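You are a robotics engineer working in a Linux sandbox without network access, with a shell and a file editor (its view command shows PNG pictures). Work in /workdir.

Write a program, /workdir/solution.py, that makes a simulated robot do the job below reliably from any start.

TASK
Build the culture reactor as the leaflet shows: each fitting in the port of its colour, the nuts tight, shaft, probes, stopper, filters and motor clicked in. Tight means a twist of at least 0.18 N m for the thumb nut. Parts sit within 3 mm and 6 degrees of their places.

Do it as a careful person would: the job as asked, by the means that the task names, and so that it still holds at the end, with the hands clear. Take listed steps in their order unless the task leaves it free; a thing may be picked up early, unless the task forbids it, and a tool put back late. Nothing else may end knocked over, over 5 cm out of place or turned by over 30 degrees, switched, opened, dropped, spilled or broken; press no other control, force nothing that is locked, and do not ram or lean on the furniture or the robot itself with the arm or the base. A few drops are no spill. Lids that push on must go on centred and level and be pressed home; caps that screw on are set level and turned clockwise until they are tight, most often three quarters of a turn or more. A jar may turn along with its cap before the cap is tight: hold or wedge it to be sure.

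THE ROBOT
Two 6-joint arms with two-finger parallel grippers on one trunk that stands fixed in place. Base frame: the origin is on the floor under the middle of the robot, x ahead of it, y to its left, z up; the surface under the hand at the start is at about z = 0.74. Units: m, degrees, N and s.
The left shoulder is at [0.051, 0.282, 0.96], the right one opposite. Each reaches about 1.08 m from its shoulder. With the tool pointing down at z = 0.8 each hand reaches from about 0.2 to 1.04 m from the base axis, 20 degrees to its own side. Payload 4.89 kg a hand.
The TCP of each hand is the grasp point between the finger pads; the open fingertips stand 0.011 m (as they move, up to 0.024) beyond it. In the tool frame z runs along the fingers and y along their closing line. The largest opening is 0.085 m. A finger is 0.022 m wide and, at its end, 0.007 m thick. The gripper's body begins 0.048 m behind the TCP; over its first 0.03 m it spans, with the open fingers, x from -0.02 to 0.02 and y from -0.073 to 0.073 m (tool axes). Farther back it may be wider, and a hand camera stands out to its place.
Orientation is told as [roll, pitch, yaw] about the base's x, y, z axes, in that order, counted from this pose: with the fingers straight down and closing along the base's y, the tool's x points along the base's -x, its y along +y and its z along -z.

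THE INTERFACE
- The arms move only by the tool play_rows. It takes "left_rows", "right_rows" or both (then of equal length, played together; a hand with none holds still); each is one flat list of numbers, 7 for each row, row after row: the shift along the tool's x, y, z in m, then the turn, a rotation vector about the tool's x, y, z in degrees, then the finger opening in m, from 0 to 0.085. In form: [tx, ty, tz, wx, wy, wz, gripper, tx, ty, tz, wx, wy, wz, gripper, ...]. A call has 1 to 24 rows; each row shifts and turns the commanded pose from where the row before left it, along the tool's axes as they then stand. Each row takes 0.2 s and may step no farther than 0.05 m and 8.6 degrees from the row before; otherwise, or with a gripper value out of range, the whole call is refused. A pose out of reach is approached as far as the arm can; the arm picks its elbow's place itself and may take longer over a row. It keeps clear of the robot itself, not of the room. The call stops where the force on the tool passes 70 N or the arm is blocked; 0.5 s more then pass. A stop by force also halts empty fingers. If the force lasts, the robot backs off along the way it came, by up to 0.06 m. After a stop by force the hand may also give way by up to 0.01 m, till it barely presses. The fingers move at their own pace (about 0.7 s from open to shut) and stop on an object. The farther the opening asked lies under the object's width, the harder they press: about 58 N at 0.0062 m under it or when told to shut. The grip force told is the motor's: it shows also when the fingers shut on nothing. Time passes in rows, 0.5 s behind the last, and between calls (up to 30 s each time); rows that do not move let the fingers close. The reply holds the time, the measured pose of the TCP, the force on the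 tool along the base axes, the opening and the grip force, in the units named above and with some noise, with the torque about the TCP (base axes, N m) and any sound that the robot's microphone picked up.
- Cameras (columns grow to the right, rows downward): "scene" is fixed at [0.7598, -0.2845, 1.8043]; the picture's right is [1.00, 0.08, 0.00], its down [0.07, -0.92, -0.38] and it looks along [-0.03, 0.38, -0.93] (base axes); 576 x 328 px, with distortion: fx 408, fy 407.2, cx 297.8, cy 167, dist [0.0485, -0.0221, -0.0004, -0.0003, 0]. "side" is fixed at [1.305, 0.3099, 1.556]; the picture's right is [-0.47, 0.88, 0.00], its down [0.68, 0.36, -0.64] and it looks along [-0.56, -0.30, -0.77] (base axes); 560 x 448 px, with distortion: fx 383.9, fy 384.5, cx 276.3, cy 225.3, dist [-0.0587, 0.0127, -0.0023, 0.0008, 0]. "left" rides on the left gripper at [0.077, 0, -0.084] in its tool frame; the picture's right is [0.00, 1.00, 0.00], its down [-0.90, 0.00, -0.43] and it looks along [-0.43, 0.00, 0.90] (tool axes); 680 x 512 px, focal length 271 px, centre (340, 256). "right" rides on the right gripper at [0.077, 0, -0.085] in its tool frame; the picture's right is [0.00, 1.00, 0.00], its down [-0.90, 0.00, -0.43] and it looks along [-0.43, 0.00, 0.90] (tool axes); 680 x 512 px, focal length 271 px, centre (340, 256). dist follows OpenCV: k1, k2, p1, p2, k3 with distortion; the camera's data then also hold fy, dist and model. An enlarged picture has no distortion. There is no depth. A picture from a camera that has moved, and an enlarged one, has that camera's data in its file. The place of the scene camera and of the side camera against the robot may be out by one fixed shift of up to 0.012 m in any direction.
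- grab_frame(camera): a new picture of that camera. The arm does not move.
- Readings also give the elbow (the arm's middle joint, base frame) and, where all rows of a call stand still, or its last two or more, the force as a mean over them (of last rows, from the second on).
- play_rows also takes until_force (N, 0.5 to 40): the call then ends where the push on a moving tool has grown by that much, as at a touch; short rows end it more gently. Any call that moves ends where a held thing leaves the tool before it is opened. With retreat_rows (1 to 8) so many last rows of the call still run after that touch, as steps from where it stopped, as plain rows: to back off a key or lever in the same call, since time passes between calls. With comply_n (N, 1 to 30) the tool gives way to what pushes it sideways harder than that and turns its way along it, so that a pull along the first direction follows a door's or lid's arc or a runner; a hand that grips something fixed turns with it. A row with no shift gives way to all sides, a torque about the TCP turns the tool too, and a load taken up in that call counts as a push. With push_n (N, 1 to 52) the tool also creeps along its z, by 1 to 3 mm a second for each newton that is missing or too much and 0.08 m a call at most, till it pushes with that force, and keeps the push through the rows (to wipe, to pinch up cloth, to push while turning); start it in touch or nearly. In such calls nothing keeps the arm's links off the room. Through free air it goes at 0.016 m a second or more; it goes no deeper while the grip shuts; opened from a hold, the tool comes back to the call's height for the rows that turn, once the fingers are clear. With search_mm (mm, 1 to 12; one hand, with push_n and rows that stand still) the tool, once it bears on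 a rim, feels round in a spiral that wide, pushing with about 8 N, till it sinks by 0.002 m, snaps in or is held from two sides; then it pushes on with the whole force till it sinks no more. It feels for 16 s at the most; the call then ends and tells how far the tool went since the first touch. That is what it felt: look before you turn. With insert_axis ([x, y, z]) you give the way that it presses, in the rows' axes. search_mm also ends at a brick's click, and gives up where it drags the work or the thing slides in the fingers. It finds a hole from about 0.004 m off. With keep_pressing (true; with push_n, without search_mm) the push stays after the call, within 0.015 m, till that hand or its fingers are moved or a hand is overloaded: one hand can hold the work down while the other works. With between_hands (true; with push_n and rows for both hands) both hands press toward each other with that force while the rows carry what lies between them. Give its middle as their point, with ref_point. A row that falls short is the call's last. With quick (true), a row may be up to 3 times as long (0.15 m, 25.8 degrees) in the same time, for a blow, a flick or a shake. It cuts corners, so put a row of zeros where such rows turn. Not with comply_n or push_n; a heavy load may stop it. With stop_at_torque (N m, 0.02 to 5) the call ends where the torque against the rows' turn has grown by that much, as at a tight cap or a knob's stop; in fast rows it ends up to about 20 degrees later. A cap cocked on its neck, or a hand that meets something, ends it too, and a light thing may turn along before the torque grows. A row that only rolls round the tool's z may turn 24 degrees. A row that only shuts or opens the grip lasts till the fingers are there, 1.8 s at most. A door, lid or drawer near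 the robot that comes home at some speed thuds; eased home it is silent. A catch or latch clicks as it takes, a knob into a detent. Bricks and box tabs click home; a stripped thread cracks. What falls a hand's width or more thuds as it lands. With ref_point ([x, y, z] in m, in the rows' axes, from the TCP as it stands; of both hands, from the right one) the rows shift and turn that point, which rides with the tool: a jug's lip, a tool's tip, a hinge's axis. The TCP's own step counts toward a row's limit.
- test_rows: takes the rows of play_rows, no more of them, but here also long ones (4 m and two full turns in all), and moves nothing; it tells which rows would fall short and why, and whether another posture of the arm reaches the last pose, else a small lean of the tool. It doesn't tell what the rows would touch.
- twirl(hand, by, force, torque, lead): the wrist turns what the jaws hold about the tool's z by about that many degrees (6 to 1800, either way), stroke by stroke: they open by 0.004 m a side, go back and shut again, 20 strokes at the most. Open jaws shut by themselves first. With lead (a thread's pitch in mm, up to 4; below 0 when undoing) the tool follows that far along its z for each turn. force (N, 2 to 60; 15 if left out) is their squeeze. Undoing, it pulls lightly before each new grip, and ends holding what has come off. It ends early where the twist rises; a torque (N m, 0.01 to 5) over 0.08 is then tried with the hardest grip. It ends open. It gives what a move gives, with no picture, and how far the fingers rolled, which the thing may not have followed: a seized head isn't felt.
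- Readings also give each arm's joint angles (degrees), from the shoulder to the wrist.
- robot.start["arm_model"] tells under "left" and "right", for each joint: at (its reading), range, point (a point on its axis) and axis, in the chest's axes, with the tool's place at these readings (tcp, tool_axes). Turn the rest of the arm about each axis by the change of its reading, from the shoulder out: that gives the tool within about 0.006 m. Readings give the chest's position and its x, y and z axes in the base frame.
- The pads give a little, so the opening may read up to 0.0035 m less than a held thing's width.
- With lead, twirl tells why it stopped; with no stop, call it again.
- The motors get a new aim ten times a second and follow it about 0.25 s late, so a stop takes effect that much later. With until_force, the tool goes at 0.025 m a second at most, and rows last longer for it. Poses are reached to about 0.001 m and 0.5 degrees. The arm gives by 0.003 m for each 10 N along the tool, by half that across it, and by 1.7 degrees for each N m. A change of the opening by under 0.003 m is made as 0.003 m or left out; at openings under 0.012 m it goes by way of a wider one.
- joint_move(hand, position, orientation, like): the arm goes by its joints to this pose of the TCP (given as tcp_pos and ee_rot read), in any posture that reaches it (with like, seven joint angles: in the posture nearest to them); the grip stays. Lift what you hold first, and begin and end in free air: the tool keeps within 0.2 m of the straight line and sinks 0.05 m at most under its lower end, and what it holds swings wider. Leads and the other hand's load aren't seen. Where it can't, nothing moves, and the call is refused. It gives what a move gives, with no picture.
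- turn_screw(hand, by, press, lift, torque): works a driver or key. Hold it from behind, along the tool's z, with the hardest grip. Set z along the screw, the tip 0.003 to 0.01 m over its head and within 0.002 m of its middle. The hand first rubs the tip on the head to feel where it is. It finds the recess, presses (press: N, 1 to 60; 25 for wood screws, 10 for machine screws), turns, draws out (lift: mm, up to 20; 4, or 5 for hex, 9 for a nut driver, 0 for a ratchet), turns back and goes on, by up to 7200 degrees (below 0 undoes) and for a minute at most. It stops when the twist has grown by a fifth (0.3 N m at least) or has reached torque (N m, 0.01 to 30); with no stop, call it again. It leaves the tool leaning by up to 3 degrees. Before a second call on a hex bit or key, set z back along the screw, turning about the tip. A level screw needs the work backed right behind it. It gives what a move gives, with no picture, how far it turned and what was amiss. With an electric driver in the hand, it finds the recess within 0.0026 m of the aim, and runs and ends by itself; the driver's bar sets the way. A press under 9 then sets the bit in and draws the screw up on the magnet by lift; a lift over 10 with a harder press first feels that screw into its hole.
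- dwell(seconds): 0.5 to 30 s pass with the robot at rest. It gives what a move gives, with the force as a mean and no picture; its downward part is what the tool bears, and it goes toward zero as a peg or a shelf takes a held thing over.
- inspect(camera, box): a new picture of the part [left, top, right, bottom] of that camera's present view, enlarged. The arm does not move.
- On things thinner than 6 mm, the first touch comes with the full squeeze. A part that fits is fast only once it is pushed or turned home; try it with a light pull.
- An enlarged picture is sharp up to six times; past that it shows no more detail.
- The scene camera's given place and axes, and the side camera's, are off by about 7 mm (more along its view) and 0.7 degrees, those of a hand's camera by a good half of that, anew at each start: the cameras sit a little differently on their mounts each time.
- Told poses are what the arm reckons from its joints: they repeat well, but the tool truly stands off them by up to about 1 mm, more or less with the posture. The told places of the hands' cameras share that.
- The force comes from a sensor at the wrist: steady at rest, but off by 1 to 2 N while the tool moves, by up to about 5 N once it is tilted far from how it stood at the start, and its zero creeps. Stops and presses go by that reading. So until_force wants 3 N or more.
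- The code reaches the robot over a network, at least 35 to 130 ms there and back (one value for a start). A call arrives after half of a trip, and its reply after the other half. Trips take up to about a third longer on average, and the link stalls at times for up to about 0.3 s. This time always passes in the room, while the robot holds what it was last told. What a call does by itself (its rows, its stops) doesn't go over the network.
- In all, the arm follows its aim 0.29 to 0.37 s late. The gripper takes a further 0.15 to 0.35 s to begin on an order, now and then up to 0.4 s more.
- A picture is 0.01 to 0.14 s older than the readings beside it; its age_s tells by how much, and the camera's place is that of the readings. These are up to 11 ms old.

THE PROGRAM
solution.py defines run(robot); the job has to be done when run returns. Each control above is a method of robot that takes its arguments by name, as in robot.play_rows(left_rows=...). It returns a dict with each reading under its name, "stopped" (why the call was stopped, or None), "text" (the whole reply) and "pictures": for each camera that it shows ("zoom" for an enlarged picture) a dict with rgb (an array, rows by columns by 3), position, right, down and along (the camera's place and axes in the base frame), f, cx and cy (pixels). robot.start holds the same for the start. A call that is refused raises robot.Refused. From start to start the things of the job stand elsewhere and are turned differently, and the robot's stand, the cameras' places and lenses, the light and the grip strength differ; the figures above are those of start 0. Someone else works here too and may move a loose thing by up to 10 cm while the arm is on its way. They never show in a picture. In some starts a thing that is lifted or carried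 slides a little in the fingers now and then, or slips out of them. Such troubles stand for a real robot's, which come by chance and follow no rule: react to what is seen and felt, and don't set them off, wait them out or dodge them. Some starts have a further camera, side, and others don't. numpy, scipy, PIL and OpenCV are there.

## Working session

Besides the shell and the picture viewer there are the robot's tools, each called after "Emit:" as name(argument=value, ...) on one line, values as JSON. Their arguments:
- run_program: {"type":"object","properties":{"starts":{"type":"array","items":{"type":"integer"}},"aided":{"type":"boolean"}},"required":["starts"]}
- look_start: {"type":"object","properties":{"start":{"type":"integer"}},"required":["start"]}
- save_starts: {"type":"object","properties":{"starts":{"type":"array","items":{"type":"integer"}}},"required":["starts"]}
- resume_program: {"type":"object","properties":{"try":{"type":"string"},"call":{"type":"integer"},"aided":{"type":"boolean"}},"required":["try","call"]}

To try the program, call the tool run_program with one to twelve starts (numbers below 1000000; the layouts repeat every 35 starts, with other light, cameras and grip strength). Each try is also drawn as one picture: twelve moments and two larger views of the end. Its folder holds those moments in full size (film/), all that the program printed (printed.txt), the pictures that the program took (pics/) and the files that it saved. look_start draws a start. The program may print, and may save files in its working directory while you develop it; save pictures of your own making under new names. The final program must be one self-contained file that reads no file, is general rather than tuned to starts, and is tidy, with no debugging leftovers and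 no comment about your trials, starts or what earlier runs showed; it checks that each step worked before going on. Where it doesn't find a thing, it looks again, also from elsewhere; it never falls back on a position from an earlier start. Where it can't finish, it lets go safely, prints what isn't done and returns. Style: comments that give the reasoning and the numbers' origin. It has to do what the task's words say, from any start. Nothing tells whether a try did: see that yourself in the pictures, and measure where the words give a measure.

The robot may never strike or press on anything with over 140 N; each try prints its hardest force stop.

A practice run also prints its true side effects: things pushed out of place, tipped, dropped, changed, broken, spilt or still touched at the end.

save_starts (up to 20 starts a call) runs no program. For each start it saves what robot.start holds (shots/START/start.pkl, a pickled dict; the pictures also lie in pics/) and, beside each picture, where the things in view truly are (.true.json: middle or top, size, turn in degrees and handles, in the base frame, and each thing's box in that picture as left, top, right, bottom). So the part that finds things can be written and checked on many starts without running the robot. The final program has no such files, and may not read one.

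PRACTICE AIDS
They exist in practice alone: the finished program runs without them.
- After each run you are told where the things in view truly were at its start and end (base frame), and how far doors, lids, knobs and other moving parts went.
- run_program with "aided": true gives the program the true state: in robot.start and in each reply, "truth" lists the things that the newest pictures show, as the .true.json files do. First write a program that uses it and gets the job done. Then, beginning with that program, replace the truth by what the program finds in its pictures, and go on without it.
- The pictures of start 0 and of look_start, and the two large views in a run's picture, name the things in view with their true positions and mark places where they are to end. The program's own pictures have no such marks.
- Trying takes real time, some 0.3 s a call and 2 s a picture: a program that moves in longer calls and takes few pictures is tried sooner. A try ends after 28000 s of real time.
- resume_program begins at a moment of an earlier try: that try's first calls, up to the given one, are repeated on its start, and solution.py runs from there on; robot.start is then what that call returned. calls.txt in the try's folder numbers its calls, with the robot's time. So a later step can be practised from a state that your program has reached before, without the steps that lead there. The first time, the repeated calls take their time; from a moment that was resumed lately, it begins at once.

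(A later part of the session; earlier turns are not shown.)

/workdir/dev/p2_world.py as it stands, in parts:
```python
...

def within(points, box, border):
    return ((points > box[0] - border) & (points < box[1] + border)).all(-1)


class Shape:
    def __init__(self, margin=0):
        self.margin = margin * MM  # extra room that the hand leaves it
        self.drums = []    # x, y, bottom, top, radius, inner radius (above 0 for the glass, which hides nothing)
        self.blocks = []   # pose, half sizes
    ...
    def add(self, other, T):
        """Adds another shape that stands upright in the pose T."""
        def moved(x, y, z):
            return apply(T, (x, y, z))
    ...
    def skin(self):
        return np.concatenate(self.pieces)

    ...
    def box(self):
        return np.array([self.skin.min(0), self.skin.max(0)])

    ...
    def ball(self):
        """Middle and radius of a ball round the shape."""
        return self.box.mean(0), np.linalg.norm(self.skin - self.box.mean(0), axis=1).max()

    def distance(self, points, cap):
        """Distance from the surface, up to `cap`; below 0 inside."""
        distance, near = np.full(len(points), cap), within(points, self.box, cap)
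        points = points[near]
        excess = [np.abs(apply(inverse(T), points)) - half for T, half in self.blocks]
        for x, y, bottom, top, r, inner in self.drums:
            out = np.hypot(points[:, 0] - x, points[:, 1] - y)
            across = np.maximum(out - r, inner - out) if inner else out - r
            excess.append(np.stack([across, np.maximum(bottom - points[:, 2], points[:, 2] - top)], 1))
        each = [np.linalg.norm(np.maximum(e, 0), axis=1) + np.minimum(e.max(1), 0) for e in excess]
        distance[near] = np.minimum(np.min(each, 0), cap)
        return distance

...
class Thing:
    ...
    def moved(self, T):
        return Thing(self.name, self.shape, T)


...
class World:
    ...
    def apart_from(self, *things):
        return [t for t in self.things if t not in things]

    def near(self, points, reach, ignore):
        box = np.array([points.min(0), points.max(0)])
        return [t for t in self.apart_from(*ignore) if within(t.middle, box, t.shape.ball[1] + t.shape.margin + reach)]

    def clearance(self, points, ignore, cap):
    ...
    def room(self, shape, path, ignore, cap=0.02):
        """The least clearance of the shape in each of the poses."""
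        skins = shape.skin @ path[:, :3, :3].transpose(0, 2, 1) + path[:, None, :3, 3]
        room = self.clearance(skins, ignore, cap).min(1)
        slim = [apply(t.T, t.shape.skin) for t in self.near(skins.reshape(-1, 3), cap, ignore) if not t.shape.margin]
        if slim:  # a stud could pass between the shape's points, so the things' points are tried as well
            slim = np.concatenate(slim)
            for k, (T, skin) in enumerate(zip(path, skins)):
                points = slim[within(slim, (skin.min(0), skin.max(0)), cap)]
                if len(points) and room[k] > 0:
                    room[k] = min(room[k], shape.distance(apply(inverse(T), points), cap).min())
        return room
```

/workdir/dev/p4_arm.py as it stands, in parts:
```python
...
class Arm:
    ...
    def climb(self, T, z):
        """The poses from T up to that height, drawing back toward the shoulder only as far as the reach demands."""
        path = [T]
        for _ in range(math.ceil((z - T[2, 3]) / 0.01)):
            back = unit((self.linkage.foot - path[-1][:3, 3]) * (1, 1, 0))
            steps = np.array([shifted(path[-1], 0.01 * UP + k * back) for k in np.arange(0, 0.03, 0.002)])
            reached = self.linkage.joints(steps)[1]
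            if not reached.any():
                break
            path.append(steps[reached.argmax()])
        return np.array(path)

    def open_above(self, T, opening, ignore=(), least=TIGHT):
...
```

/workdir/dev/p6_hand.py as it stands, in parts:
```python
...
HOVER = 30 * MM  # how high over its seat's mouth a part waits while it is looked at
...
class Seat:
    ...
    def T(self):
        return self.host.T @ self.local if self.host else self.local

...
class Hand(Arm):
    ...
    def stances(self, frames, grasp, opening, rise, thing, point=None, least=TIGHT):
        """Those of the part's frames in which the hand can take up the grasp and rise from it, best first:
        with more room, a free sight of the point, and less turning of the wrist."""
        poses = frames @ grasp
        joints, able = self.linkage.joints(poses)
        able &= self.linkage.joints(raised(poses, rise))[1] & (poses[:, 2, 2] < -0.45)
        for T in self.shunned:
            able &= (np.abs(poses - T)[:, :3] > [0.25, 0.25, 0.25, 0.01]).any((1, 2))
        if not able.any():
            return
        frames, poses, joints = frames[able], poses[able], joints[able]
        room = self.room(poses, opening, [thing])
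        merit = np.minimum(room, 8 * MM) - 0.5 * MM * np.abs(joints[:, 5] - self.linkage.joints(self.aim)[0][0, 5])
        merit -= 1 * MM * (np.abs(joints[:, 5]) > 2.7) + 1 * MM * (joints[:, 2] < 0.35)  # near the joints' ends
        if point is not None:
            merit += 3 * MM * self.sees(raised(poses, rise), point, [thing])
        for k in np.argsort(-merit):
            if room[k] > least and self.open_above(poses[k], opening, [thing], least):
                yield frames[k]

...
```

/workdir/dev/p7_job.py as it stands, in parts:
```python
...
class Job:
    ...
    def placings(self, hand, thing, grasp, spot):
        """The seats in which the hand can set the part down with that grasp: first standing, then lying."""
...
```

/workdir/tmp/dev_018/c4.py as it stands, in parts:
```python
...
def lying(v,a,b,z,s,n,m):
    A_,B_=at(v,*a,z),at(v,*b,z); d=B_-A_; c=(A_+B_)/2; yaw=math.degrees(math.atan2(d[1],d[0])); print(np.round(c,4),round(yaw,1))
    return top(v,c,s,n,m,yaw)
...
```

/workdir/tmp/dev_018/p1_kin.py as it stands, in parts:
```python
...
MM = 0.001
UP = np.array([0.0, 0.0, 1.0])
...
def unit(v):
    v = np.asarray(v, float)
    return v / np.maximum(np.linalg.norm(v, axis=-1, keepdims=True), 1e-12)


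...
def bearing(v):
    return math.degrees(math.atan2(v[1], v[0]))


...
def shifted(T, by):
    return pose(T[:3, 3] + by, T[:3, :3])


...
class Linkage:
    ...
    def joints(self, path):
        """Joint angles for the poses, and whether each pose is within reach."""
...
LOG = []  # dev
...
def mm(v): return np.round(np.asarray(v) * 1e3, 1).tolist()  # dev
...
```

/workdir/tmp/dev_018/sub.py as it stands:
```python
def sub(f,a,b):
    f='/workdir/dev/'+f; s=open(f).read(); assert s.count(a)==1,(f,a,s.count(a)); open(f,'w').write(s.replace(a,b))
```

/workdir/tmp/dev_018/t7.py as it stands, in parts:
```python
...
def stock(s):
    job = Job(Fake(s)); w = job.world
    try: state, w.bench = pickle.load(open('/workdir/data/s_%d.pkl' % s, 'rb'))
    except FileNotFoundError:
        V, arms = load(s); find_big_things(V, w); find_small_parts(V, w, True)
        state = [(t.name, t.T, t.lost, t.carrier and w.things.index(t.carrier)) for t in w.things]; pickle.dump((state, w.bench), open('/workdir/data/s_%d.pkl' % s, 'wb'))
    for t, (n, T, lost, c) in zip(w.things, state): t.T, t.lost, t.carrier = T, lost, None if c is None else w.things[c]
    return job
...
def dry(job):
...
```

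```bash
cd /workdir/dev; cat p7_job.py
```

```text
from p6_hand import *


# ---------------------------------------------------------------- the whole job

# Points of the bench that the left hand looks at, with its yaw and lean; the right hand's are mirrored.
SURVEY = ((0.62, 0.38, 0, -8), (0.98, 0.36, 0, 14), (0.92, 0.10, -30, 14), (0.68, 0.08, -90, -8),
          (0.42, 0.08, -150, -8), (0.40, 0.30, -150, -8))
NEAR = 0.805  # from this distance to the base's middle, the arm works all three studs with the fingers down
ATTEMPTS = 7
CLICKS = ('stirrer shaft', 'blanking stopper', 'temperature probe', 'oxygen probe', 'acidity probe', 'filter', 'motor')
FITTINGS = {'blanking stopper': ('black', 14), 'temperature probe': ('yellow', 60), 'oxygen probe': ('blue', 70),
            'acidity probe': ('red', 70), 'vent condenser': ('orange', 40), 'air pipe': ('green', 75)}  # port, stem

# The leaflet's steps: the part, what it goes on, and its Seat. The lower rings are let go early,
# where the palm is still clear of the shaft's top, and slide down the rest.
STEPS = [('stirrer shaft', 'base', (0, 0, BEARING_FLOOR), 18, 0),
         ('steel impeller', 'stirrer shaft', (0, 0, 18), 103, 26),
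         ('spacer sleeve', 'stirrer shaft', (0, 0, 37), 84, 14),
         ('plastic impeller', 'stirrer shaft', (0, 0, 57), 64, 0),
         ('head plate', 'base', (0, 0, VESSEL_TOP), 38, 0),
         *[('thumb nut', 'base', (*round_about(STUD_CIRCLE, a), VESSEL_TOP + PLATE_TOP), 16, 6) for a in STUD_ANGLES],
         ('drive coupling', 'stirrer shaft', (0, 0, 107), 14, 0),
         *[(name, 'head plate', (*round_about(PORT_CIRCLE, PORTS[port]), COLLAR_TOP - stem), stem, 0)
           for name, (port, stem) in FITTINGS.items()],
         ('filter', 'vent condenser', (0, 0, 77), 9, 0),
         ('filter', 'air pipe', (0, 0, 112), 9, 0),
         ('motor', 'head plate', (0, 0, 13), 29, 0)]


class Job:
    def __init__(self, robot):
        self.robot, self.world = robot, World()
        self.hands = [Hand(robot, side, self.world) for side in ('left', 'right')]
        self.base, self.builder = self.world.one('base'), None
        self.ready = False  # whether the base is within reach and measured
        self.surveys, self.fitted = 0, []

    def use(self, hand):
        """Only one hand is over the bench at a time."""
        for other in self.hands:
            if other is not hand:
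                other.park()
        return hand

    def on_bench(self):
        """The small parts that lie about."""
        return [t for t in self.world.things if t.kind and not t.carrier and t.name not in BIG
                and not any(hand.held is t for hand in self.hands)]

    # ---- finding things

    def survey(self):
        """Pictures of the whole bench from 0.48 m above it, each time from somewhat different places."""
        views, aside = [], 0.06 * heading(135 * self.surveys) * (self.surveys > 0)
        self.surveys += 1
        for hand in sorted(self.hands, key=lambda hand: hand is (self.builder or self.hands[0])):
            for x, y, yaw, lean in SURVEY:
                point = aside + (x, y * hand.sign, TABLE)
                T = viewpoint(point, yaw * hand.sign, lean, 8, 0.48 / math.cos(math.radians(lean + 8)))
                if hand.linkage.reaches(T):
                    self.use(hand).go(T, grip=OPEN)
                    hand.move(still=1)
                    views.append(hand.picture([140, 0, 540, 301]))  # the part that is clear of the fingers
        return views

    def find_lost(self):
        for again in range(3):
            if not any(thing.lost for thing in self.world.things):
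                break
            self.ready &= not self.base.lost
            if again:  # one part may have been taken for another
                for thing in self.on_bench():
                    thing.lost = True
            views = self.survey()
            find_big_things(views, self.world)
            find_small_parts(views, self.world, usual=self.surveys == 1)
            log('survey', [(t.name[:5], mm(t.middle[:2])) for t in self.world.things[1:] if t.name in BIG], 'LOST' * any(t.lost for t in self.world.things), [t.name for t in self.world.things if t.lost], views)  # dev

    def take_stock(self):
        for hand in self.hands:
            hand.rise(CRUISE + 0.01 - hand.aim[2, 3])
        self.find_lost()
        rack = self.world.one('rack')
        self.builder = min(self.hands, key=lambda hand: max(flat_distance(self.base.middle, hand.linkage.foot),
                                                            flat_distance(rack.middle, hand.linkage.foot) - 0.06))

    def measure_base(self, yaws):
        """Measures the base; from several sides, also how the camera sits on its mount."""
        hand, (seen, others) = self.use(self.builder), self.world.whole(self.base)
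        top = apply(seen.T, (0, 0, VESSEL_TOP * MM))
        outward = bearing(top - hand.linkage.foot)
        views = [hand.peer(self.base, top, 0.1, distance, outward + yaw, slant)
                 for yaw, (distance, slant) in zip(yaws, itertools.cycle([(0.19, 25), (0.28, 10)]))]
        seen.T = best_poses(seen, spins(seen.T, range(-12, 13, 2)), views, others, shift_grid(0.015, 1.5 * MM), 1.5 * MM)[0]
        if agreement(seen, views, others, tolerance=1.5 * MM)[0][0] < PRESENT:
            hand.miss(self.base, 'the base is not where it was')
        arms = [hand] if len(views) > 2 else []
        refine({seen: freedom(3 * MM, yaw=2)}, views, others, (2 * MM, *FINE, 0.3 * MM), arms)
        log('base', mm(seen.T[:3, 3]), '%.2f' % bearing(seen.T[:, 0]), dm(self.base.T, seen.T), 'agree %.2f %.2f' % (agreement(seen, views, others)[0][0], agreement(seen, views, others, tolerance=1.5 * MM)[0][0]), dm(np.eye(4), hand.camera_fix), *[(seen, v) for v in views])  # dev
        hand.calibrated |= bool(arms)
        self.world.move(self.base, seen.T)

    # ---- making room

    def free_spots(self, thing, ignore=()):
        """Places on the bench within reach of the building arm, those that are roomy and near the part first."""
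        foot, radius = self.builder.linkage.foot, thing.shape.ball[1]
        grid = np.mgrid[0.3:1:0.015, -0.5:0.6:0.015].reshape(2, -1).T
        bench = self.world.bench.astype(np.float32)
        grid = grid[[0.4 < flat_distance(p, foot) < 0.89 and cv2.pointPolygonTest(bench, p, True) > radius + 0.01 for p in grid]]
        skins = [apply(t.T, t.shape.skin[::3])[:, :2] for t in self.world.apart_from(thing, *ignore)]
        room = KDTree(np.concatenate(skins)).query(grid)[0] - radius
        merit = np.minimum(room, 0.08) - 0.1 * np.linalg.norm(grid - thing.middle[:2], axis=1)
        spots = []
        for k in np.argsort(-merit):
            if room[k] > 0.006 and all(flat_distance(grid[k], spot) > 0.05 for spot in spots):
                spots.append(grid[k])
        return spots[:16]

    def rack_seat(self, thing):
        return Seat(self.world.one('rack'), rack_place(thing.name), RACK_TOP - RACK_FLOOR)

    def placings(self, hand, thing, grasp, spot):
        """The seats in which the hand can set the part down with that grasp: first standing, then lying."""
        kind, opening = thing.kind, thing.kind.width + RELEASE
        if spot is None:
            if hand.puts(thing, grasp, self.rack_seat(thing)) is not None:
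                yield self.rack_seat(thing)
            return
        rests = [np.eye(4)] if kind.stands else []
        if not kind.period:  # turned so that the fingers' closing line is level
            rests += list(spins(min(kind.rests, key=lambda T: abs(T[2, 2])), np.array([90, 270]) - bearing(grasp[:3, 1])))
        for rest in rests:
            frames = np.array([standing(*spot, yaw=yaw) @ rest for yaw in ALL_ROUND])
            for frame in hand.stances(frames, grasp, opening, HOVER, thing):
                yield Seat(None, frame)
                if rest[2, 2] > 0.9 and not kind.keyed:
                    break

    def relocation(self, thing, suits, spots):
        """A hand, a grasp and a seat that suits, on one of the spots; the spot None is the part's hole in the rack."""
        takes, tried = {}, set()
        for hand in self.hands:  # with the fingers as nearly straight down as may be, a few for each lean
            every = sorted(hand.takes(thing), key=lambda grasp: round((thing.T @ grasp)[2, 2], 2))
            leans = itertools.groupby(every, lambda grasp: round(grasp[2, 2], 2))
            takes[hand] = [grasp for _, same in leans for grasp in itertools.islice(same, 2 if thing.kind.keyed else 3)]
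        for k, hand in itertools.product(range(len(spots)), sorted(self.hands, key=lambda hand: hand is not self.builder)):
            for grasp in takes[hand]:
                for seat in self.placings(hand, thing, grasp, spots[k]):
                    way = k, *np.round(3 * seat.T[:3, 1 if thing.kind.keyed else 2])
                    if way not in tried and suits(seat.T):
                        return hand, grasp, seat
                    tried.add(way)
        return None

    def resting_spots(self, thing):
        return [None] * (thing.name in RACK and not thing.carrier) + self.free_spots(thing)

    def relocate(self, thing, suits, spots=None):
        """Sets the part down in a pose that suits, if there is a way to."""
        view = None
        for _ in range(3):  # the plan is made again once the hand that is to take the part has measured it
            found = self.relocation(thing, suits, spots or self.resting_spots(thing))
            if not found:
                return False
            hand, grasp, seat = found
            if view and view.arm is hand:
                break
            view = self.use(hand).examine(thing)
        log('relocate', thing.name, hand.side, mm(seat.T[:2, 3]), 'lean %.0f' % angle(-grasp[:3, 2], UP), 'tilt %.0f to %.0f' % (thing.tilt, angle(seat.T[:3, 2], UP)))  # dev
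        hand.pick(thing, grasp, view)
        hand.release(seat, hand.place(seat))
        return True

    def put_down(self, hand):
        """Puts the held part back in the rack or on a free spot, in any way that its grasp allows."""
        thing = hand.held
        seats = (seat for spot in self.resting_spots(thing) for seat in self.placings(hand, thing, inverse(hand.hold), spot))
        seat = next(seats, None)
        if seat is None:
            raise Trouble(f'there is nowhere to put the {thing.name} down')
        log('put down', thing.name, mm(seat.T[:3, 3]))  # dev
        self.use(hand).release(seat, hand.place(seat))

    def clear_away(self, things, points):
        """Moves the things to where they are well away from all the points."""
        tree = KDTree(points[:, :2])
        for thing in things:
            if not self.relocate(thing, lambda T: tree.query(apply(T, thing.shape.skin)[:, :2])[0].min() > 0.04):
                raise Trouble(f'the {thing.name} cannot be moved out of the way')

    def make_room(self, thing, suits):
        """Clears the spot with the fewest small parts on it, of those to which the part could then be moved."""
        small = [t for t in self.on_bench() if t is not thing]
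        everything, radius = self.world.things, thing.shape.ball[1]

        def blockers(spot):
            return [t for t in small if flat_distance(t.middle, spot) < radius + t.shape.ball[1] + 0.01]
        for spot in sorted(self.free_spots(thing, small), key=lambda spot: len(blockers(spot))):
            self.world.things = self.world.apart_from(*blockers(spot))
            found = self.relocation(thing, suits, [spot])
            self.world.things = everything
            if found:
                self.clear_away(blockers(spot), shift_grid(radius, 0.01) + (*spot, 0))
                return self.relocate(thing, suits, [spot])
        return False

    def could(self, thing, seat, steepest):
        """A test of whether the building hand could take the part to the seat from a given pose."""
        def test(T):
            before, thing.T = thing.T, T
            grasp = self.builder.plan(thing, seat, steepest)
            thing.T = before
            return grasp is not None
        return test

    def draw_base_near(self):
        """Finds the shortest slide that brings the base within reach, clears its way and slides it."""
        base, foot, options = self.base, self.builder.linkage.foot, []
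        if flat_distance(base.middle, foot) < NEAR + 0.012 or self.world.one('head plate').carrier:
            return
        things = [t for t in self.world.apart_from(base) if not t.carrier]
        skins = [apply(inverse(base.T), apply(t.T, t.shape.skin[::3]))[:, :2] for t in things]
        for shift in shift_grid(0.22, 0.01):
            if NEAR - 0.04 < flat_distance(base.middle + shift, foot) < NEAR:
                way = np.linspace(0.2, 1, 5)[:, None, None] * (shift @ base.T[:3, :3])[:2]
                blockers = [t for t, skin in zip(things, skins) if within(skin - way, base.shape.box[:, :2], 0.012).any()]
                if all(t.kind for t in blockers):
                    options.append((np.linalg.norm(shift) + 0.05 * len(blockers), shift, blockers))
        if not options:
            raise Trouble('there is no room to bring the base within reach')
        _, shift, blockers = min(options, key=lambda option: option[0])
        log('draw', mm(shift), [t.name for t in blockers])  # dev
        self.clear_away(blockers, np.concatenate([apply(base.T, base.shape.skin) + k * shift for k in (0.5, 1)]))
        self.measure_base([0])
        self.builder.drag(base, shift)

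    def draw_plate_near(self, plate):
        """Pulls the plate, which no hand can lift from where it lies, as far toward an arm as its way is clear."""
        hand = min(self.hands, key=lambda hand: flat_distance(plate.middle, hand.linkage.foot))
        far = flat_distance(plate.middle, hand.linkage.foot)
        self.use(hand).examine(plate)
        for shift in sorted(shift_grid(0.1, 0.02), key=lambda shift: flat_distance(plate.middle + shift, hand.linkage.foot)):
            if flat_distance(plate.middle + shift, hand.linkage.foot) > far - 0.02:
                return
            way = raised(line(plate.T, shifted(plate.T, shift)), 0.01)
            if self.world.room(plate.shape, way, [plate]).min() > 0.01 and hand.pull(plate, shift):
                log('pulled', mm(shift))  # dev
                raise Trouble('the head plate had to be pulled nearer')

    # ---- building

    def fetch(self, thing, seat):
        """Gets the part into the building hand, in a grasp that serves for the seat."""
        hand = self.builder
        direct = self.could(thing, seat, thing.kind.lean)
        for _ in range(5):
            if direct(thing.T):
                view = self.use(hand).examine(thing)
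                grasp = hand.plan(thing, seat, thing.kind.lean)
                if grasp is not None:
                    log('pick', thing.name, 'lean %.0f' % angle(-grasp[:3, 2], UP), mm(grasp[:3, 3]))  # dev
                    return hand.pick(thing, grasp, view)
            if self.relocate(thing, direct) or self.make_room(thing, direct):
                continue
            if thing.kind.keyed:
                self.draw_plate_near(thing)
            # Failing that, it is first laid so that it can be stood up from there.
            stand = self.rack_seat(thing) if thing.name in RACK else Seat(None, standing(*self.free_spots(thing)[0]))
            if thing.tilt < 25 or not self.relocate(thing, self.could(thing, stand, 60)):
                break
        for hand in self.hands:
            hand.shunned.clear()
        raise Trouble(f'there is no way to bring the {thing.name} to its place')

    def fit_in(self, thing, seat):
        """Takes the step up from wherever it stands: the part loose, in the hand, or in its seat."""
        hand = self.builder
        if thing.carrier is not seat.host:
            if hand.held is not thing:
                self.fetch(thing, seat)
            spin = self.use(hand).place(seat)
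            if thing.name in CLICKS and not hand.clicked() and angle(hand.aim[:3, 2], -UP) < 8:
                hand.push(28)  # with much more it would slide in the fingers
                log('  push', hand.force, hand.heard)  # dev
            hand.release(seat, spin)
        if thing.name in CLICKS and not hand.clicked():
            self.use(hand).press(thing)
        if thing.name == 'thumb nut':
            self.use(hand).tighten(thing)
        self.use(hand).confirm(thing, seat)
        if thing.name in CLICKS and not hand.clicked():
            raise Trouble(f'the {thing.name} did not click')
        self.fitted.append(thing)

    def choose(self, name):
        """The part of that name to go on with: one already under way, else the nearest."""
        parts = [t for t in self.world.named(name) if t not in self.fitted and not t.lost]
        if not parts:
            raise Trouble(f'the {name} cannot be found')
        return min(parts, key=lambda t: (t is not self.builder.held, t not in self.world.laden(self.base),
                                         flat_distance(t.middle, self.builder.linkage.foot)))

    def step(self, name, host, at, depth, short):
        seat = Seat(self.world.one(host), pose(np.array(at) * MM), depth, short)
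        for attempt in range(ATTEMPTS):
            try:
                if attempt:
                    self.find_lost()
                for hand in self.hands:  # a part in the hand gets one more try as it is held
                    if hand.held and (hand is not self.builder or hand.held.name != name or attempt % 2 == 0):
                        self.put_down(hand)
                if not self.ready or attempt == 3:
                    self.draw_base_near()
                    self.measure_base([0, 80, 150, -150, -80])
                    self.ready = True
                return self.fit_in(self.choose(name), seat)
            except (Trouble, self.robot.Refused) as trouble:
                print(f'{name}, attempt {attempt + 1}: {trouble}')
                log('TROUBLE', trouble)  # dev
        raise Trouble(f'the {name} could not be fitted')

    def stages(self):
        return [self.take_stock, *[functools.partial(self.step, *step) for step in STEPS]]
```

```bash
cd /workdir/dev; cat devrun.py fake.py t7.py dv.py rep.sh py sub.py; ls ../data ../log ../runs
```

```text
"""dev wrapper: log to file, overlays, checkpoints"""
import faulthandler, os, pickle, sys, time, traceback, glob, resource
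import p1_kin
from p7_job import *
from dv import overlay, pack
cv2.setNumThreads(1); np.set_printoptions(precision=2, suppress=True)
class Counted:
    truth = []
    def __init__(s, robot, n=0): s.r, s.n, s.start, s.Refused, s.t = robot, n, robot.start, robot.Refused, robot.start.get('t', 0)
    def __getattr__(s, name):
        f = getattr(s.r, name)
        def call(**k):
            s.n += 1; r = f(**k); s.t = r.get('t', s.t); s.truth = r.get('truth') or s.truth
            h = [l for l in r.get('text', '').split('\n') if 'heard' in l]
            if h: p1_kin.log('    ', *h)
            return r
        return call
def fresh(job):
    for h in job.hands: h.shunned = []
    for t in job.world.things:
        if t.name in KINDS: t.kind = KINDS[t.name]; t.shape = t.kind.shape
        if t.name == 'base': t.shape = base_shape()
def main(robot, limit=4000, resume=None, last=99, after=None):
    faulthandler.dump_traceback_later(limit, exit=True)
    tag = os.path.basename(os.getcwd()); d = '/workdir/log/%s' % tag; os.makedirs(d, exist_ok=True); f = open(d + '/log.txt', 'w'); R = Counted(robot); count = [0]
    def write(*a):
        out = []
        for x in a:
            if isinstance(x, tuple) and len(x) == 2 and isinstance(x[1], View):
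                count[0] += 1; out.append('#%d' % count[0])
                c = [t for t in R.truth if t['name'].endswith(x[0].name)]
                if c and x is a[-1]:
                    part = job.world.one(x[0].name); mid = apply(x[0].T, part.shape.ball[0])
                    t = min(c, key=lambda t: np.linalg.norm(t['centre'] - mid)); out.append('true-seen %s tilt %s' % (mm(t['centre'] - mid), t['tilt']))
                im = overlay(x[1], [x[0]], [t for t in job.world.things if t.name != x[0].name]); cv2.imwrite('%s/%03d.jpg' % (d, count[0]), im, [1, 85])
                pickle.dump((a[0], x[0].name, x[0].T, pack(x[1]), state(), R.truth), open('%s/v%03d.pkl' % (d, count[0]), 'wb'))
            elif isinstance(x, list) and x and isinstance(x[0], View):
                pickle.dump(([pack(v) for v in x], state()), open('%s/sv%d.pkl' % (d, job.surveys), 'wb'))
            else: out.append(str(x))
        print('%d/%.0fs' % (R.n, R.t), *out, file=f, flush=True)
    def state(): return [(t.name, t.T, t.lost, t.carrier and job.world.things.index(t.carrier)) for t in job.world.things]
    def attach(r):
        job.robot = r
        for h in job.hands: h.robot = r
    p1_kin.LOG[:] = [write]; first = 0
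    if resume:
        job, first, R.n = pickle.load(open('/workdir/log/%s.pkl' % resume, 'rb')); fresh(job); attach(R)
    else: job = Job(R)
    try:
        for k, stage in list(enumerate(job.stages()))[first:last + 1]:
            write('== stage', k, getattr(stage, 'args', [''])[0], 'cpu %.0f' % time.process_time()); stage()
            attach(None); pickle.dump((job, k + 1, R.n), open('%s/%d.pkl' % (d, k + 1), 'wb')); attach(R)
        if after: after(job, R)
        if last == 99: job.builder.park(); write('DONE')
    except Exception: write(traceback.format_exc()[-900:])
    write('end cpu %.0f mem %d' % (time.process_time(), resource.getrusage(0).ru_maxrss / 1024))
"""stub robot: checks row limits and reach only"""
import pickle
from p1_kin import *
class Fake:
    class Refused(Exception): pass
    def __init__(s, start=0):
        s.start = pickle.load(open('/workdir/shots/%d/start.pkl' % start, 'rb')); s.r = {k: v for k, v in s.start.items() if k != 'pictures'}; s.r['stopped'] = None; s.r['text'] = ''
        s.T = {h: pose(s.r[h + '_tcp_pos'], Rotation.from_euler('xyz', s.r[h + '_ee_rot'], degrees=True).as_matrix() @ FINGERS_DOWN) for h in ('left', 'right')}; s.n = 0; s.width = 0
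    def play_rows(s, **k):
        for h, sg in (('left', 1), ('right', -1)):
            if h + '_rows' in k:
                rows = np.reshape(k[h + '_rows'], (-1, 7)); assert 1 <= len(rows) <= 24
                for r in rows:
                    assert np.linalg.norm(r[:3]) <= .05 and np.linalg.norm(r[3:6]) <= (24 if np.abs(r[[0, 1, 2, 3, 4]]).max() == 0 else 8.6) and 0 <= r[6] <= .085, r
                    s.T[h] = s.T[h] @ pose(r[:3], Rotation.from_rotvec(r[3:6], degrees=True).as_matrix()); s.n += 1
                    q = Linkage((.06, .42 * sg, .96)).joints(s.T[h])[0][0]; assert q[2] > .1 and abs(q[5]) < 2.97, q
                s.r[h + '_tcp_pos'] = s.T[h][:3, 3]; s.r[h + '_ee_rot'] = Rotation.from_matrix(s.T[h][:3, :3] @ FINGERS_DOWN).as_euler('xyz', degrees=True); s.r[h + '_opening'] = r[6] or s.width
        return dict(s.r)
    def inspect(s, camera, box): return dict(pictures=dict(zoom=s.start['pictures'][camera]))
    def twirl(s, **k): return dict(s.r, stopped='torque')
"""offline planning check on a saved survey: which parts can go in directly, which need relocation"""
import os; os.environ['OMP_NUM_THREADS'] = os.environ['OPENBLAS_NUM_THREADS'] = '1'
from dv import *
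from p7_job import *
import p1_kin, builtins, io, contextlib
from fake import Fake
cv2.setNumThreads(1)
def stock(s):
    job = Job(Fake(s)); w = job.world
    try: state, w.bench = pickle.load(open('/workdir/data/s_%d.pkl' % s, 'rb'))
    except FileNotFoundError:
        V, arms = load(s); find_big_things(V, w); find_small_parts(V, w, True)
        state = [(t.name, t.T, t.lost, t.carrier and w.things.index(t.carrier)) for t in w.things]; pickle.dump((state, w.bench), open('/workdir/data/s_%d.pkl' % s, 'wb'))
    for t, (n, T, lost, c) in zip(w.things, state): t.T, t.lost, t.carrier = T, lost, None if c is None else w.things[c]
    return job
class Blank:
    def __init__(s, arm): s.arm = arm
def dry(job):
    H = Hand
    H.picture = lambda s, box: Blank(s); H.fit = lambda s, *a: 1; H.study_hold = lambda s: None; H.sight = lambda s, seat: None; H.confirm = lambda s, *a: None; H.clicked = lambda s: s.heard == 'x'
    def mb(s, yaws):
        h, b = s.use(s.builder), s.base; top = b.T[:3, 3] + .11 * UP
        for k, y in enumerate(yaws): h.peer(b, top, .1, (.19, .28)[k % 2], bearing(top - h.linkage.foot) + y, (25, 10)[k % 2])
    Job.measure_base = mb; Job.find_lost = lambda s: None
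    pick, press = H.pick, H.press
    def pk(s, t, g, v): s.robot.width = t.kind.width; return pick(s, t, g, v)
    def pr(s, t): press(s, t); s.heard = 'x'
    if not hasattr(H, 'patched'): H.pick = pk; H.press = pr; H.patched = 1
    with contextlib.redirect_stdout(io.StringIO()):
        for st in job.stages(): st()
        job.builder.park()
if __name__ == '__main__':
    import p7_job; p7_job.ATTEMPTS = 2
    for s in map(int, sys.argv[1:]):
        job = stock(s); out = [t.name + ' LOST' for t in job.world.things if t.lost]; t0 = time.process_time()
        p1_kin.LOG[:] = [lambda *a: out.append(' '.join(map(str, (a[1][:5], a[2][5:]) if a[0] == 'pick' else ('MOVE', a[1][:5], a[2][0], a[4][5:]) if a[0] == 'relocate' else a))) if a[0] in ('relocate', 'draw', 'TROUBLE') or a[0] == 'pick' and a[2] != 'lean 0' else None]
        try: dry(job)
        except Trouble as e: out.append('FAIL ' + str(e))
        print(s, job.builder.side, 'cpu %.0f rows %d' % (time.process_time() - t0, job.builder.robot.n), ' | '.join(out), flush=True)
"""offline helpers"""
import pickle, time, sys
from p5_survey import *
from mont import mont
from tr import truth
class FA:
    def __init__(s, side): s.side = side; s.camera_fix = np.eye(4); s.opening = .085; s.at = np.eye(4); s.calibrated = False
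def mkview(l, arm):
    arm.at, arm.opening = l['at'], l['opening']; T = l['told']
    return View(dict(position=T[:3, 3], right=T[:3, 0], down=T[:3, 1], along=T[:3, 2], f=l['f'], cx=l['centre'][0], cy=l['centre'][1], rgb=cv2.imdecode(l['jpg'], 1)), arm)
def load(s):
    arms = {k: FA(k) for k in ('left', 'right')}
    return [mkview(l, arms[l['side']]) for l in pickle.load(open('/workdir/data/sv_%d.pkl' % s, 'rb'))], arms
def overlay(v, things, others=(), k=1, gap=None):
    im = cv2.resize(np.ascontiguousarray(v.rgb[:, :, ::-1]), None, fx=k, fy=k, interpolation=cv2.INTER_CUBIC)
    for t in things:
        for u in v.outline(t, [o for o in [*things, *others] if o is not t], gap or 7 * v.pixel(t.middle) / k)[1]:
            cv2.circle(im, tuple(np.round(((u + .5) * k - .5) * 16).astype(int).tolist()), 10, (255, 0, 255), -1, cv2.LINE_AA, 4)
    return im
def fixtxt(a): return '%s mm %s deg' % (np.round(a.camera_fix[:3, 3] * 1e3, 1), np.round(Rotation.from_matrix(a.camera_fix[:3, :3]).as_rotvec(degrees=True), 2))
def pack(v): return dict(side=v.arm.side, told=v.told, f=v.f, centre=v.centre, jpg=cv2.imencode('.jpg', v.rgb, [1, 96])[1], at=v.hand.T, opening=v.arm.opening if v.hand.shape is hand_shape(round(v.arm.opening / MM)) else .085, fix=v.arm.camera_fix)
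def restore(state):
    w = World()
    for t, (n, T, lost, c) in zip(w.things, state): t.T, t.lost, t.carrier = T, lost, None if c is None else w.things[c]
    return w
def replay(tag, k):
    what, name, T, l, state, tr = pickle.load(open('/workdir/log/%s/v%03d.pkl' % (tag, k), 'rb')); a = FA(l['side']); a.camera_fix = l['fix']
    return name, T, mkview(l, a), restore(state), tr
#!/bin/bash
# short report of the tries with this number
for d in /workdir/log/$1*; do echo "--- $(basename $d): $(grep '== stage' $d/log.txt | tail -1 | cut -c1-50) | $(tail -1 $d/log.txt)"; grep -E "TROUBLE|SEARCH|LOST|put down|Error|DONE|heard: [^s]|^p4_arm" $d/log.txt | cut -c1-${2:-150}; done
#!/bin/bash
OMP_NUM_THREADS=1 OPENBLAS_NUM_THREADS=1 PYTHONPATH=/workdir/dev:$PYTHONPATH exec timeout ${T:-560} python "$@"
def sub(f,a,b):
    f='/workdir/dev/'+f; s=open(f).read(); assert s.count(a)==1,(f,a,s.count(a)); open(f,'w').write(s.replace(a,b))
../data:
ov_16.pkl
ov_22.pkl
ov_9.pkl
s_1.pkl
s_13.pkl
s_22.pkl
s_26.pkl
s_4.pkl
s_9.pkl
sv_1.pkl
sv_13.pkl
sv_22.pkl
sv_26.pkl
sv_4.pkl
sv_9.pkl
w_1.pkl
w_13.pkl
w_22.pkl
w_26.pkl
w_4.pkl
w_9.pkl

../log:
013_start26
013_start9
014_start26
016_start26
018_start0
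018_start22
018_start26
018_start3
018_start7
018_start9

../runs:
003_start7
004_start0
005_start0
006_start7
007_start7
008_start7
009_start0
009_start1
009_start13
009_start16
009_start22
009_start31
009_start4
009_start9
010_start0
012_start1
012_start13
012_start22
012_start26
012_start4
012_start9
013_start26
013_start9
014_start26
015_start26
016_start26
017_start26
018_start0
018_start22
018_start26
018_start3
018_start7
018_start9
```

```bash
cd /workdir/dev; python - <<'E'
from sub import sub
sub('t7.py', "H.fit = lambda s, *a: 1; H.study_hold", "H.fit = lambda s, t, *a: (t.moved(t.T), 1); H.accept = lambda s, *a: None; H.study_hold")
E
rm -f ../data/s_*.pkl; (./py t7.py 1 4 9 > ../tmp/a.txt 2>&1 & ./py t7.py 13 22 26 > ../tmp/b.txt 2>&1; wait); cat ../tmp/a.txt ../tmp/b.txt | cut -c1-900
```

```text
1 left cpu 55 rows 3013 draw [-110.0, 90.0, 0.0] ['thumb nut', 'motor'] | MOVE thumb l 0 | MOVE motor l 90 | stirr 12 | head  38 | blank 45 | oxyge 12 | air p 12 | filte 30 | MOVE filte l 90 | filte 38 | MOVE motor l 60
4 left cpu 67 rows 3327 draw [-80.0, 70.0, 0.0] ['thumb nut'] | MOVE thumb l 0 | stirr 12 | MOVE plast r 22 | MOVE head  l 45 | MOVE thumb l 12 | MOVE drive r 12 | blank 30 | oxyge 12 | air p 12 | filte 30 | filte 38 | MOVE motor l 60
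9 left cpu 58 rows 2910 MOVE steel l 12 | head  30 | MOVE blank l 75 | blank 30 | MOVE filte l 105 | filte 52 | MOVE motor l 60
13 left cpu 462 rows 2988 head  38 | MOVE thumb l 12 | MOVE blank l 90 | blank 60 | filte 30 | filte 30 | MOVE motor l 105 | MOVE motor l 60
```

```bash
cd /workdir/dev; cat > t12.py <<'E'
from t7 import *
import cProfile, pstats
job = stock(13); w = job.world
for t in w.things[1:]: print(t.name, mm(t.middle), 'tilt %.0f' % t.tilt, 'yaw %.0f' % bearing(t.T[:3, 2] if t.tilt > 25 else t.T[:3, 0]), t.lost)
print(w.bench)
import matplotlib
E
./py t12.py 2>&1 | tail -32; ls ../shots/13 ../shots/13/pics
```

```text
rack [722.7, -78.5, 759.0] tilt 0 yaw -133 False
base [793.0, 122.5, 806.0] tilt 0 yaw 134 False
leaflet [1181.6, 86.5, 869.7] tilt 0 yaw -132 False
holder [640.6, 18.0, 749.0] tilt 0 yaw -135 False
stirrer shaft [708.7, -128.2, 804.5] tilt 0 yaw -133 False
steel impeller [785.9, 326.7, 749.5] tilt 0 yaw 1 False
spacer sleeve [749.7, 402.2, 750.0] tilt 0 yaw 0 False
plastic impeller [653.4, 201.9, 749.5] tilt 0 yaw 9 False
head plate [1080.6, 326.7, 752.0] tilt 0 yaw 50 False
thumb nut [1003.7, 417.0, 749.0] tilt 0 yaw -0 False
thumb nut [944.8, 365.6, 749.0] tilt 0 yaw -0 False
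thumb nut [859.2, 330.5, 749.0] tilt 0 yaw 0 False
drive coupling [579.5, 137.6, 749.0] tilt 0 yaw -0 False
blanking stopper [959.3, 105.8, 748.9] tilt 90 yaw -132 False
temperature probe [674.1, -96.4, 794.0] tilt 0 yaw -133 False
oxygen probe [771.1, -60.7, 799.0] tilt 0 yaw -133 False
acidity probe [705.3, -62.6, 799.0] tilt 0 yaw -133 False
vent condenser [736.5, -28.9, 787.0] tilt 0 yaw -133 False
air pipe [739.9, -94.5, 804.5] tilt 0 yaw -133 False
filter [634.8, 88.5, 752.3] tilt 90 yaw -154 False
filter [604.9, -128.2, 752.3] tilt 90 yaw 118 False
motor [842.5, -171.1, 759.0] tilt 90 yaw 6 False
[[ 0.27000721 -0.01812252]
 [ 0.76377788 -0.50556276]
 [ 1.44814386  0.18769113]
 [ 0.95437326  0.67513142]]
Traceback (most recent call last):
  File "/workdir/dev/t12.py", line 6, in <module>
    import matplotlib
ModuleNotFoundError: No module named 'matplotlib'
../shots/13:
pics
start.pkl

../shots/13/pics:
000_left.json
000_left.png
000_left.true.json
000_right.json
000_right.png
000_right.true.json
000_scene.json
000_scene.png
000_scene.true.json
000_side.json
000_side.png
000_side.true.json
```

```bash
cd /workdir/dev; cat > t12.py <<'E'
from t7 import *
import cProfile, pstats
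job = stock(13); w = job.world
p1_kin.LOG[:] = [lambda *a: print('%.0f' % time.process_time(), *a) if a[0] in ('relocate', 'pick', 'TROUBLE') else None]
import p7_job
rel = Job.relocation
def r2(s, thing, suits, spots):
    t0 = time.process_time(); r = rel(s, thing, suits, spots); print('relocation', thing.name, len(spots), bool(r), '%.1f' % (time.process_time() - t0), file=sys.stderr); return r
Job.relocation = r2
mr = Job.make_room
Job.make_room = lambda s, *a: False
pr = cProfile.Profile(); pr.enable(); dry(job); pr.disable()
pstats.Stats(pr).sort_stats('cumtime').print_stats(32)
E
./py t12.py 2>&1 | cut -c1-150 | tail -62
```

```text
relocation thumb nut 16 True 0.5
relocation thumb nut 16 True 0.5
relocation blanking stopper 16 True 4.2
relocation blanking stopper 16 True 4.1
relocation motor 16 False 223.6
relocation motor 16 True 1.3
relocation motor 16 True 1.4
relocation motor 16 True 11.4
relocation motor 16 True 11.6
         122540923 function calls (122500655 primitive calls) in 278.294 seconds

   Ordered by: cumulative time
   List reduced from 320 to 32 due to restriction <32>

   ncalls  tottime  percall  cumtime  percall filename:lineno(function)
        1    0.000    0.000  278.294  278.294 /workdir/dev/t7.py:18(dry)
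       18    0.000    0.000  278.254   15.459 /workdir/dev/p7_job.py:305(step)
       18    0.000    0.000  277.582   15.421 /workdir/dev/p7_job.py:277(fit_in)
       18    0.001    0.000  272.328   15.129 /workdir/dev/p7_job.py:254(fetch)
    19153    0.156    0.000  263.815    0.014 /workdir/dev/p6_hand.py:68(stances)
        5    0.000    0.000  260.323   52.065 /workdir/dev/p7_job.py:160(relocate)
        9    0.000    0.000  258.989   28.777 /workdir/dev/t12.py:7(r2)
        9    0.147    0.016  258.988   28.776 /workdir/dev/p7_job.py:141(relocation)
    13319    0.102    0.000  237.788    0.018 /workdir/dev/p4_arm.py:113(open_above)
    13259    0.157    0.000  237.644    0.018 /workdir/dev/p7_job.py:124(placings)
    41723    1.354    0.000  190.165    0.005 /workdir/dev/p4_arm.py:85(room)
    41815    5.963    0.000  165.628    0.004 /workdir/dev/p2_world.py:409(room)
66277/26330    0.062    0.000  163.273    0.006 {built-in method builtins.all}
    53266    0.136    0.000  163.085    0.003 /workdir/dev/p4_arm.py:116(<genexpr>)
  7539749  112.299    0.000  112.299    0.000 {method 'reduce' of 'numpy.ufunc' objects}
    84566    2.232    0.000  103.838    0.001 /workdir/dev/p2_world.py:399(clearance)
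   126381    1.910    0.000   91.795    0.001 /workdir/dev/p2_world.py:395(near)
    13626   15.873    0.001   74.714    0.005 /workdir/dev/p4_arm.py:101(climb)
   163186    8.310    0.000   52.442    0.000 /workdir/dev/p2_world.py:97(distance)
  1132345    0.426    0.000   45.975    0.000 {method 'max' of 'numpy.ndarray' objects}
  3072219   21.839    0.000   44.205    0.000 /workdir/dev/p2_world.py:8(within)
   407489    0.192    0.000   42.065    0.000 {method 'min' of 'numpy.ndarray' objects}
   547895   25.226    0.000   32.244    0.000 /workdir/dev/p1_kin.py:125(joints)
  6999046    7.766    0.000   25.880    0.000 /workdir/dev/p1_kin.py:57(shifted)
      854    0.019    0.000   24.411    0.029 /workdir/dev/p6_hand.py:91(takes)
  3620114    1.239    0.000   23.446    0.000 {method 'all' of 'numpy.ndarray' objects}
  7809773    7.520    0.000   20.596    0.000 /workdir/dev/p1_kin.py:18(pose)
  3504657   17.413    0.000   17.746    0.000 /workdir/dev/p1_kin.py:53(apply)
  538/477    0.001    0.000   16.379    0.034 {built-in method builtins.next}
```

```bash
cd /workdir/dev; python - <<'E'
from sub import sub
sub('p2_world.py', '''def within(points, box, border):
    return ((points > box[0] - border) & (points < box[1] + border)).all(-1)
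''', '''def within(points, box, border):
    inside = (points > box[0] - border) & (points < box[1] + border)
    return functools.reduce(np.logical_and, np.moveaxis(inside, -1, 0))


def bounds(points):
    return np.array([(column.min(), column.max()) for column in points.T]).T
''')
sub('p2_world.py', "return np.array([self.skin.min(0), self.skin.max(0)])", "return bounds(self.skin)")
sub('p2_world.py', '''        box = np.array([points.min(0), points.max(0)])
        return [t for t in self.apart_from(*ignore) if within(t.middle, box, t.shape.ball[1] + t.shape.margin + reach)]
''', '''        things = self.apart_from(*ignore)
        reaches = np.array([[t.shape.ball[1] + t.shape.margin + reach] for t in things])
        return list(itertools.compress(things, within(np.array([t.middle for t in things]), bounds(points), reaches)))
''')
sub('p2_world.py', "points = slim[within(slim, (skin.min(0), skin.max(0)), cap)]", "points = slim[within(slim, bounds(skin), cap)]")
sub('p2_world.py', '''        points = points[near]
        excess''', '''        if not near.any():
            return distance
        points = points[near]
        excess''')
sub('p4_arm.py', '''        path = [T]
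        for _ in range(math.ceil((z - T[2, 3]) / 0.01)):
            back = unit((self.linkage.foot - path[-1][:3, 3]) * (1, 1, 0))
            steps = np.array([shifted(path[-1], 0.01 * UP + k * back) for k in np.arange(0, 0.03, 0.002)])
            reached = self.linkage.joints(steps)[1]
            if not reached.any():
                break
            path.append(steps[reached.argmax()])
        return np.array(path)
''', '''        back = unit((self.linkage.foot - T[:3, 3]) * (1, 1, 0))
        path = np.tile(T, (max(math.ceil((z - T[2, 3]) / 0.01), 0) + 1, 1, 1))
        path[:, 2, 3] += 0.01 * np.arange(len(path))
        for k in range(1, len(path)):
            reached = self.linkage.joints(path[k:])[1]
            if reached.all():
                break
            if not reached[0]:
                steps = np.tile(path[k], (14, 1, 1))
                steps[:, :3, 3] += np.outer(np.arange(1, 15) * 2 * MM, back)
                reached = self.linkage.joints(steps)[1]
                if not reached.any():
                    return path[:k]
                path[k:, :2, 3] = steps[reached.argmax(), :2, 3]
        return path
''')
sub('p7_job.py', '''    def placings(self, hand, thing, grasp, spot):
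        """The seats in which the hand can set the part down with that grasp: first standing, then lying."""''',
'''    def placings(self, hand, thing, grasp, spot, new=lambda T: True):
        """The seats in which the hand can set the part down with that grasp: first standing, then lying."""''')
sub('p7_job.py', '''            for frame in hand.stances(frames, grasp, opening, HOVER, thing):''', '''            for frame in hand.stances(frames[list(map(new, frames))], grasp, opening, HOVER, thing):''')
sub('p7_job.py', '''        for k, hand in itertools.product(range(len(spots)), sorted(self.hands, key=lambda hand: hand is not self.builder)):
            for grasp in takes[hand]:
                for seat in self.placings(hand, thing, grasp, spots[k]):
                    way = k, *np.round(3 * seat.T[:3, 1 if thing.kind.keyed else 2])
                    if way not in tried and suits(seat.T):
                        return hand, grasp, seat
                    tried.add(way)
        return None
''', '''        for spot in spots:
            tried = set()
            for hand in sorted(self.hands, key=lambda hand: hand is not self.builder):
                for grasp in takes[hand]:
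                    for seat in self.placings(hand, thing, grasp, spot, lambda T: way(T) not in tried):
                        if way(seat.T) not in tried and suits(seat.T):
                            return hand, grasp, seat
                        tried.add(way(seat.T))
        return None
''')
sub('p7_job.py', '''        takes, tried = {}, set()
''', '''        def way(T):
            return tuple(np.round(3 * T[:3, 1 if thing.kind.keyed else 2]))
        takes = {}
''')
sub('p6_hand.py', '''        poses = frames @ grasp
        joints, able''', '''        if not len(frames):
            return
        poses = frames @ grasp
        joints, able''')
E
./py t12.py 2>&1 | cut -c1-150 | tail -52 | head -40
```

```text
relocation thumb nut 16 True 0.3
relocation thumb nut 16 True 0.3
relocation blanking stopper 16 True 3.2
relocation blanking stopper 16 True 3.3
relocation motor 16 False 7.6
relocation motor 16 True 0.7
relocation motor 16 True 0.8
relocation motor 16 True 1.6
relocation motor 16 True 1.6
         20031389 function calls (19994738 primitive calls) in 33.920 seconds

   Ordered by: cumulative time
   List reduced from 324 to 32 due to restriction <32>

   ncalls  tottime  percall  cumtime  percall filename:lineno(function)
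        1    0.000    0.000   33.920   33.920 /workdir/dev/t7.py:18(dry)
       18    0.000    0.000   33.885    1.883 /workdir/dev/p7_job.py:308(step)
       18    0.000    0.000   33.248    1.847 /workdir/dev/p7_job.py:280(fit_in)
       18    0.001    0.000   29.348    1.630 /workdir/dev/p7_job.py:257(fetch)
     6988    0.082    0.000   20.823    0.003 /workdir/dev/p6_hand.py:68(stances)
        5    0.000    0.000   20.497    4.099 /workdir/dev/p7_job.py:163(relocate)
     4847    0.188    0.000   19.850    0.004 /workdir/dev/p4_arm.py:85(room)
        9    0.000    0.000   19.390    2.154 /workdir/dev/t12.py:7(r2)
        9    0.005    0.001   19.390    2.154 /workdir/dev/p7_job.py:141(relocation)
     4939    0.865    0.000   16.812    0.003 /workdir/dev/p2_world.py:417(room)
      854    0.018    0.000   16.325    0.019 /workdir/dev/p6_hand.py:93(takes)
    44657    2.824    0.000   14.060    0.000 /workdir/dev/p2_world.py:102(distance)
  538/477    0.001    0.000   12.750    0.027 {built-in method builtins.next}
    10814    0.382    0.000   12.260    0.001 /workdir/dev/p2_world.py:407(clearance)
      432    0.001    0.000   11.147    0.026 /workdir/dev/p6_hand.py:106(plan)
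      476    0.001    0.000   11.145    0.023 /workdir/dev/p6_hand.py:108(<genexpr>)
82306/49412    0.034    0.000    9.018    0.000 {built-in method builtins.sorted}
      414    0.001    0.000    8.601    0.021 /workdir/dev/p7_job.py:214(test)
     1150    0.004    0.000    8.044    0.007 /workdir/dev/p4_arm.py:119(open_above)
24764/21316    0.025    0.000    6.778    0.000 {built-in method builtins.all}
     4598    0.011    0.000    6.612    0.001 /workdir/dev/p4_arm.py:122(<genexpr>)
  1240816    5.844    0.000    5.844    0.000 {method 'reduce' of 'numpy.ufunc' objects}
       91    0.000    0.000    5.379    0.059 /workdir/dev/p6_hand.py:90(stance)
     1094    0.129    0.000    5.170    0.005 /workdir/dev/p7_job.py:124(placings)
       83    0.001    0.000    5.133    0.062 /workdir/dev/p6_hand.py:100(puts)
```

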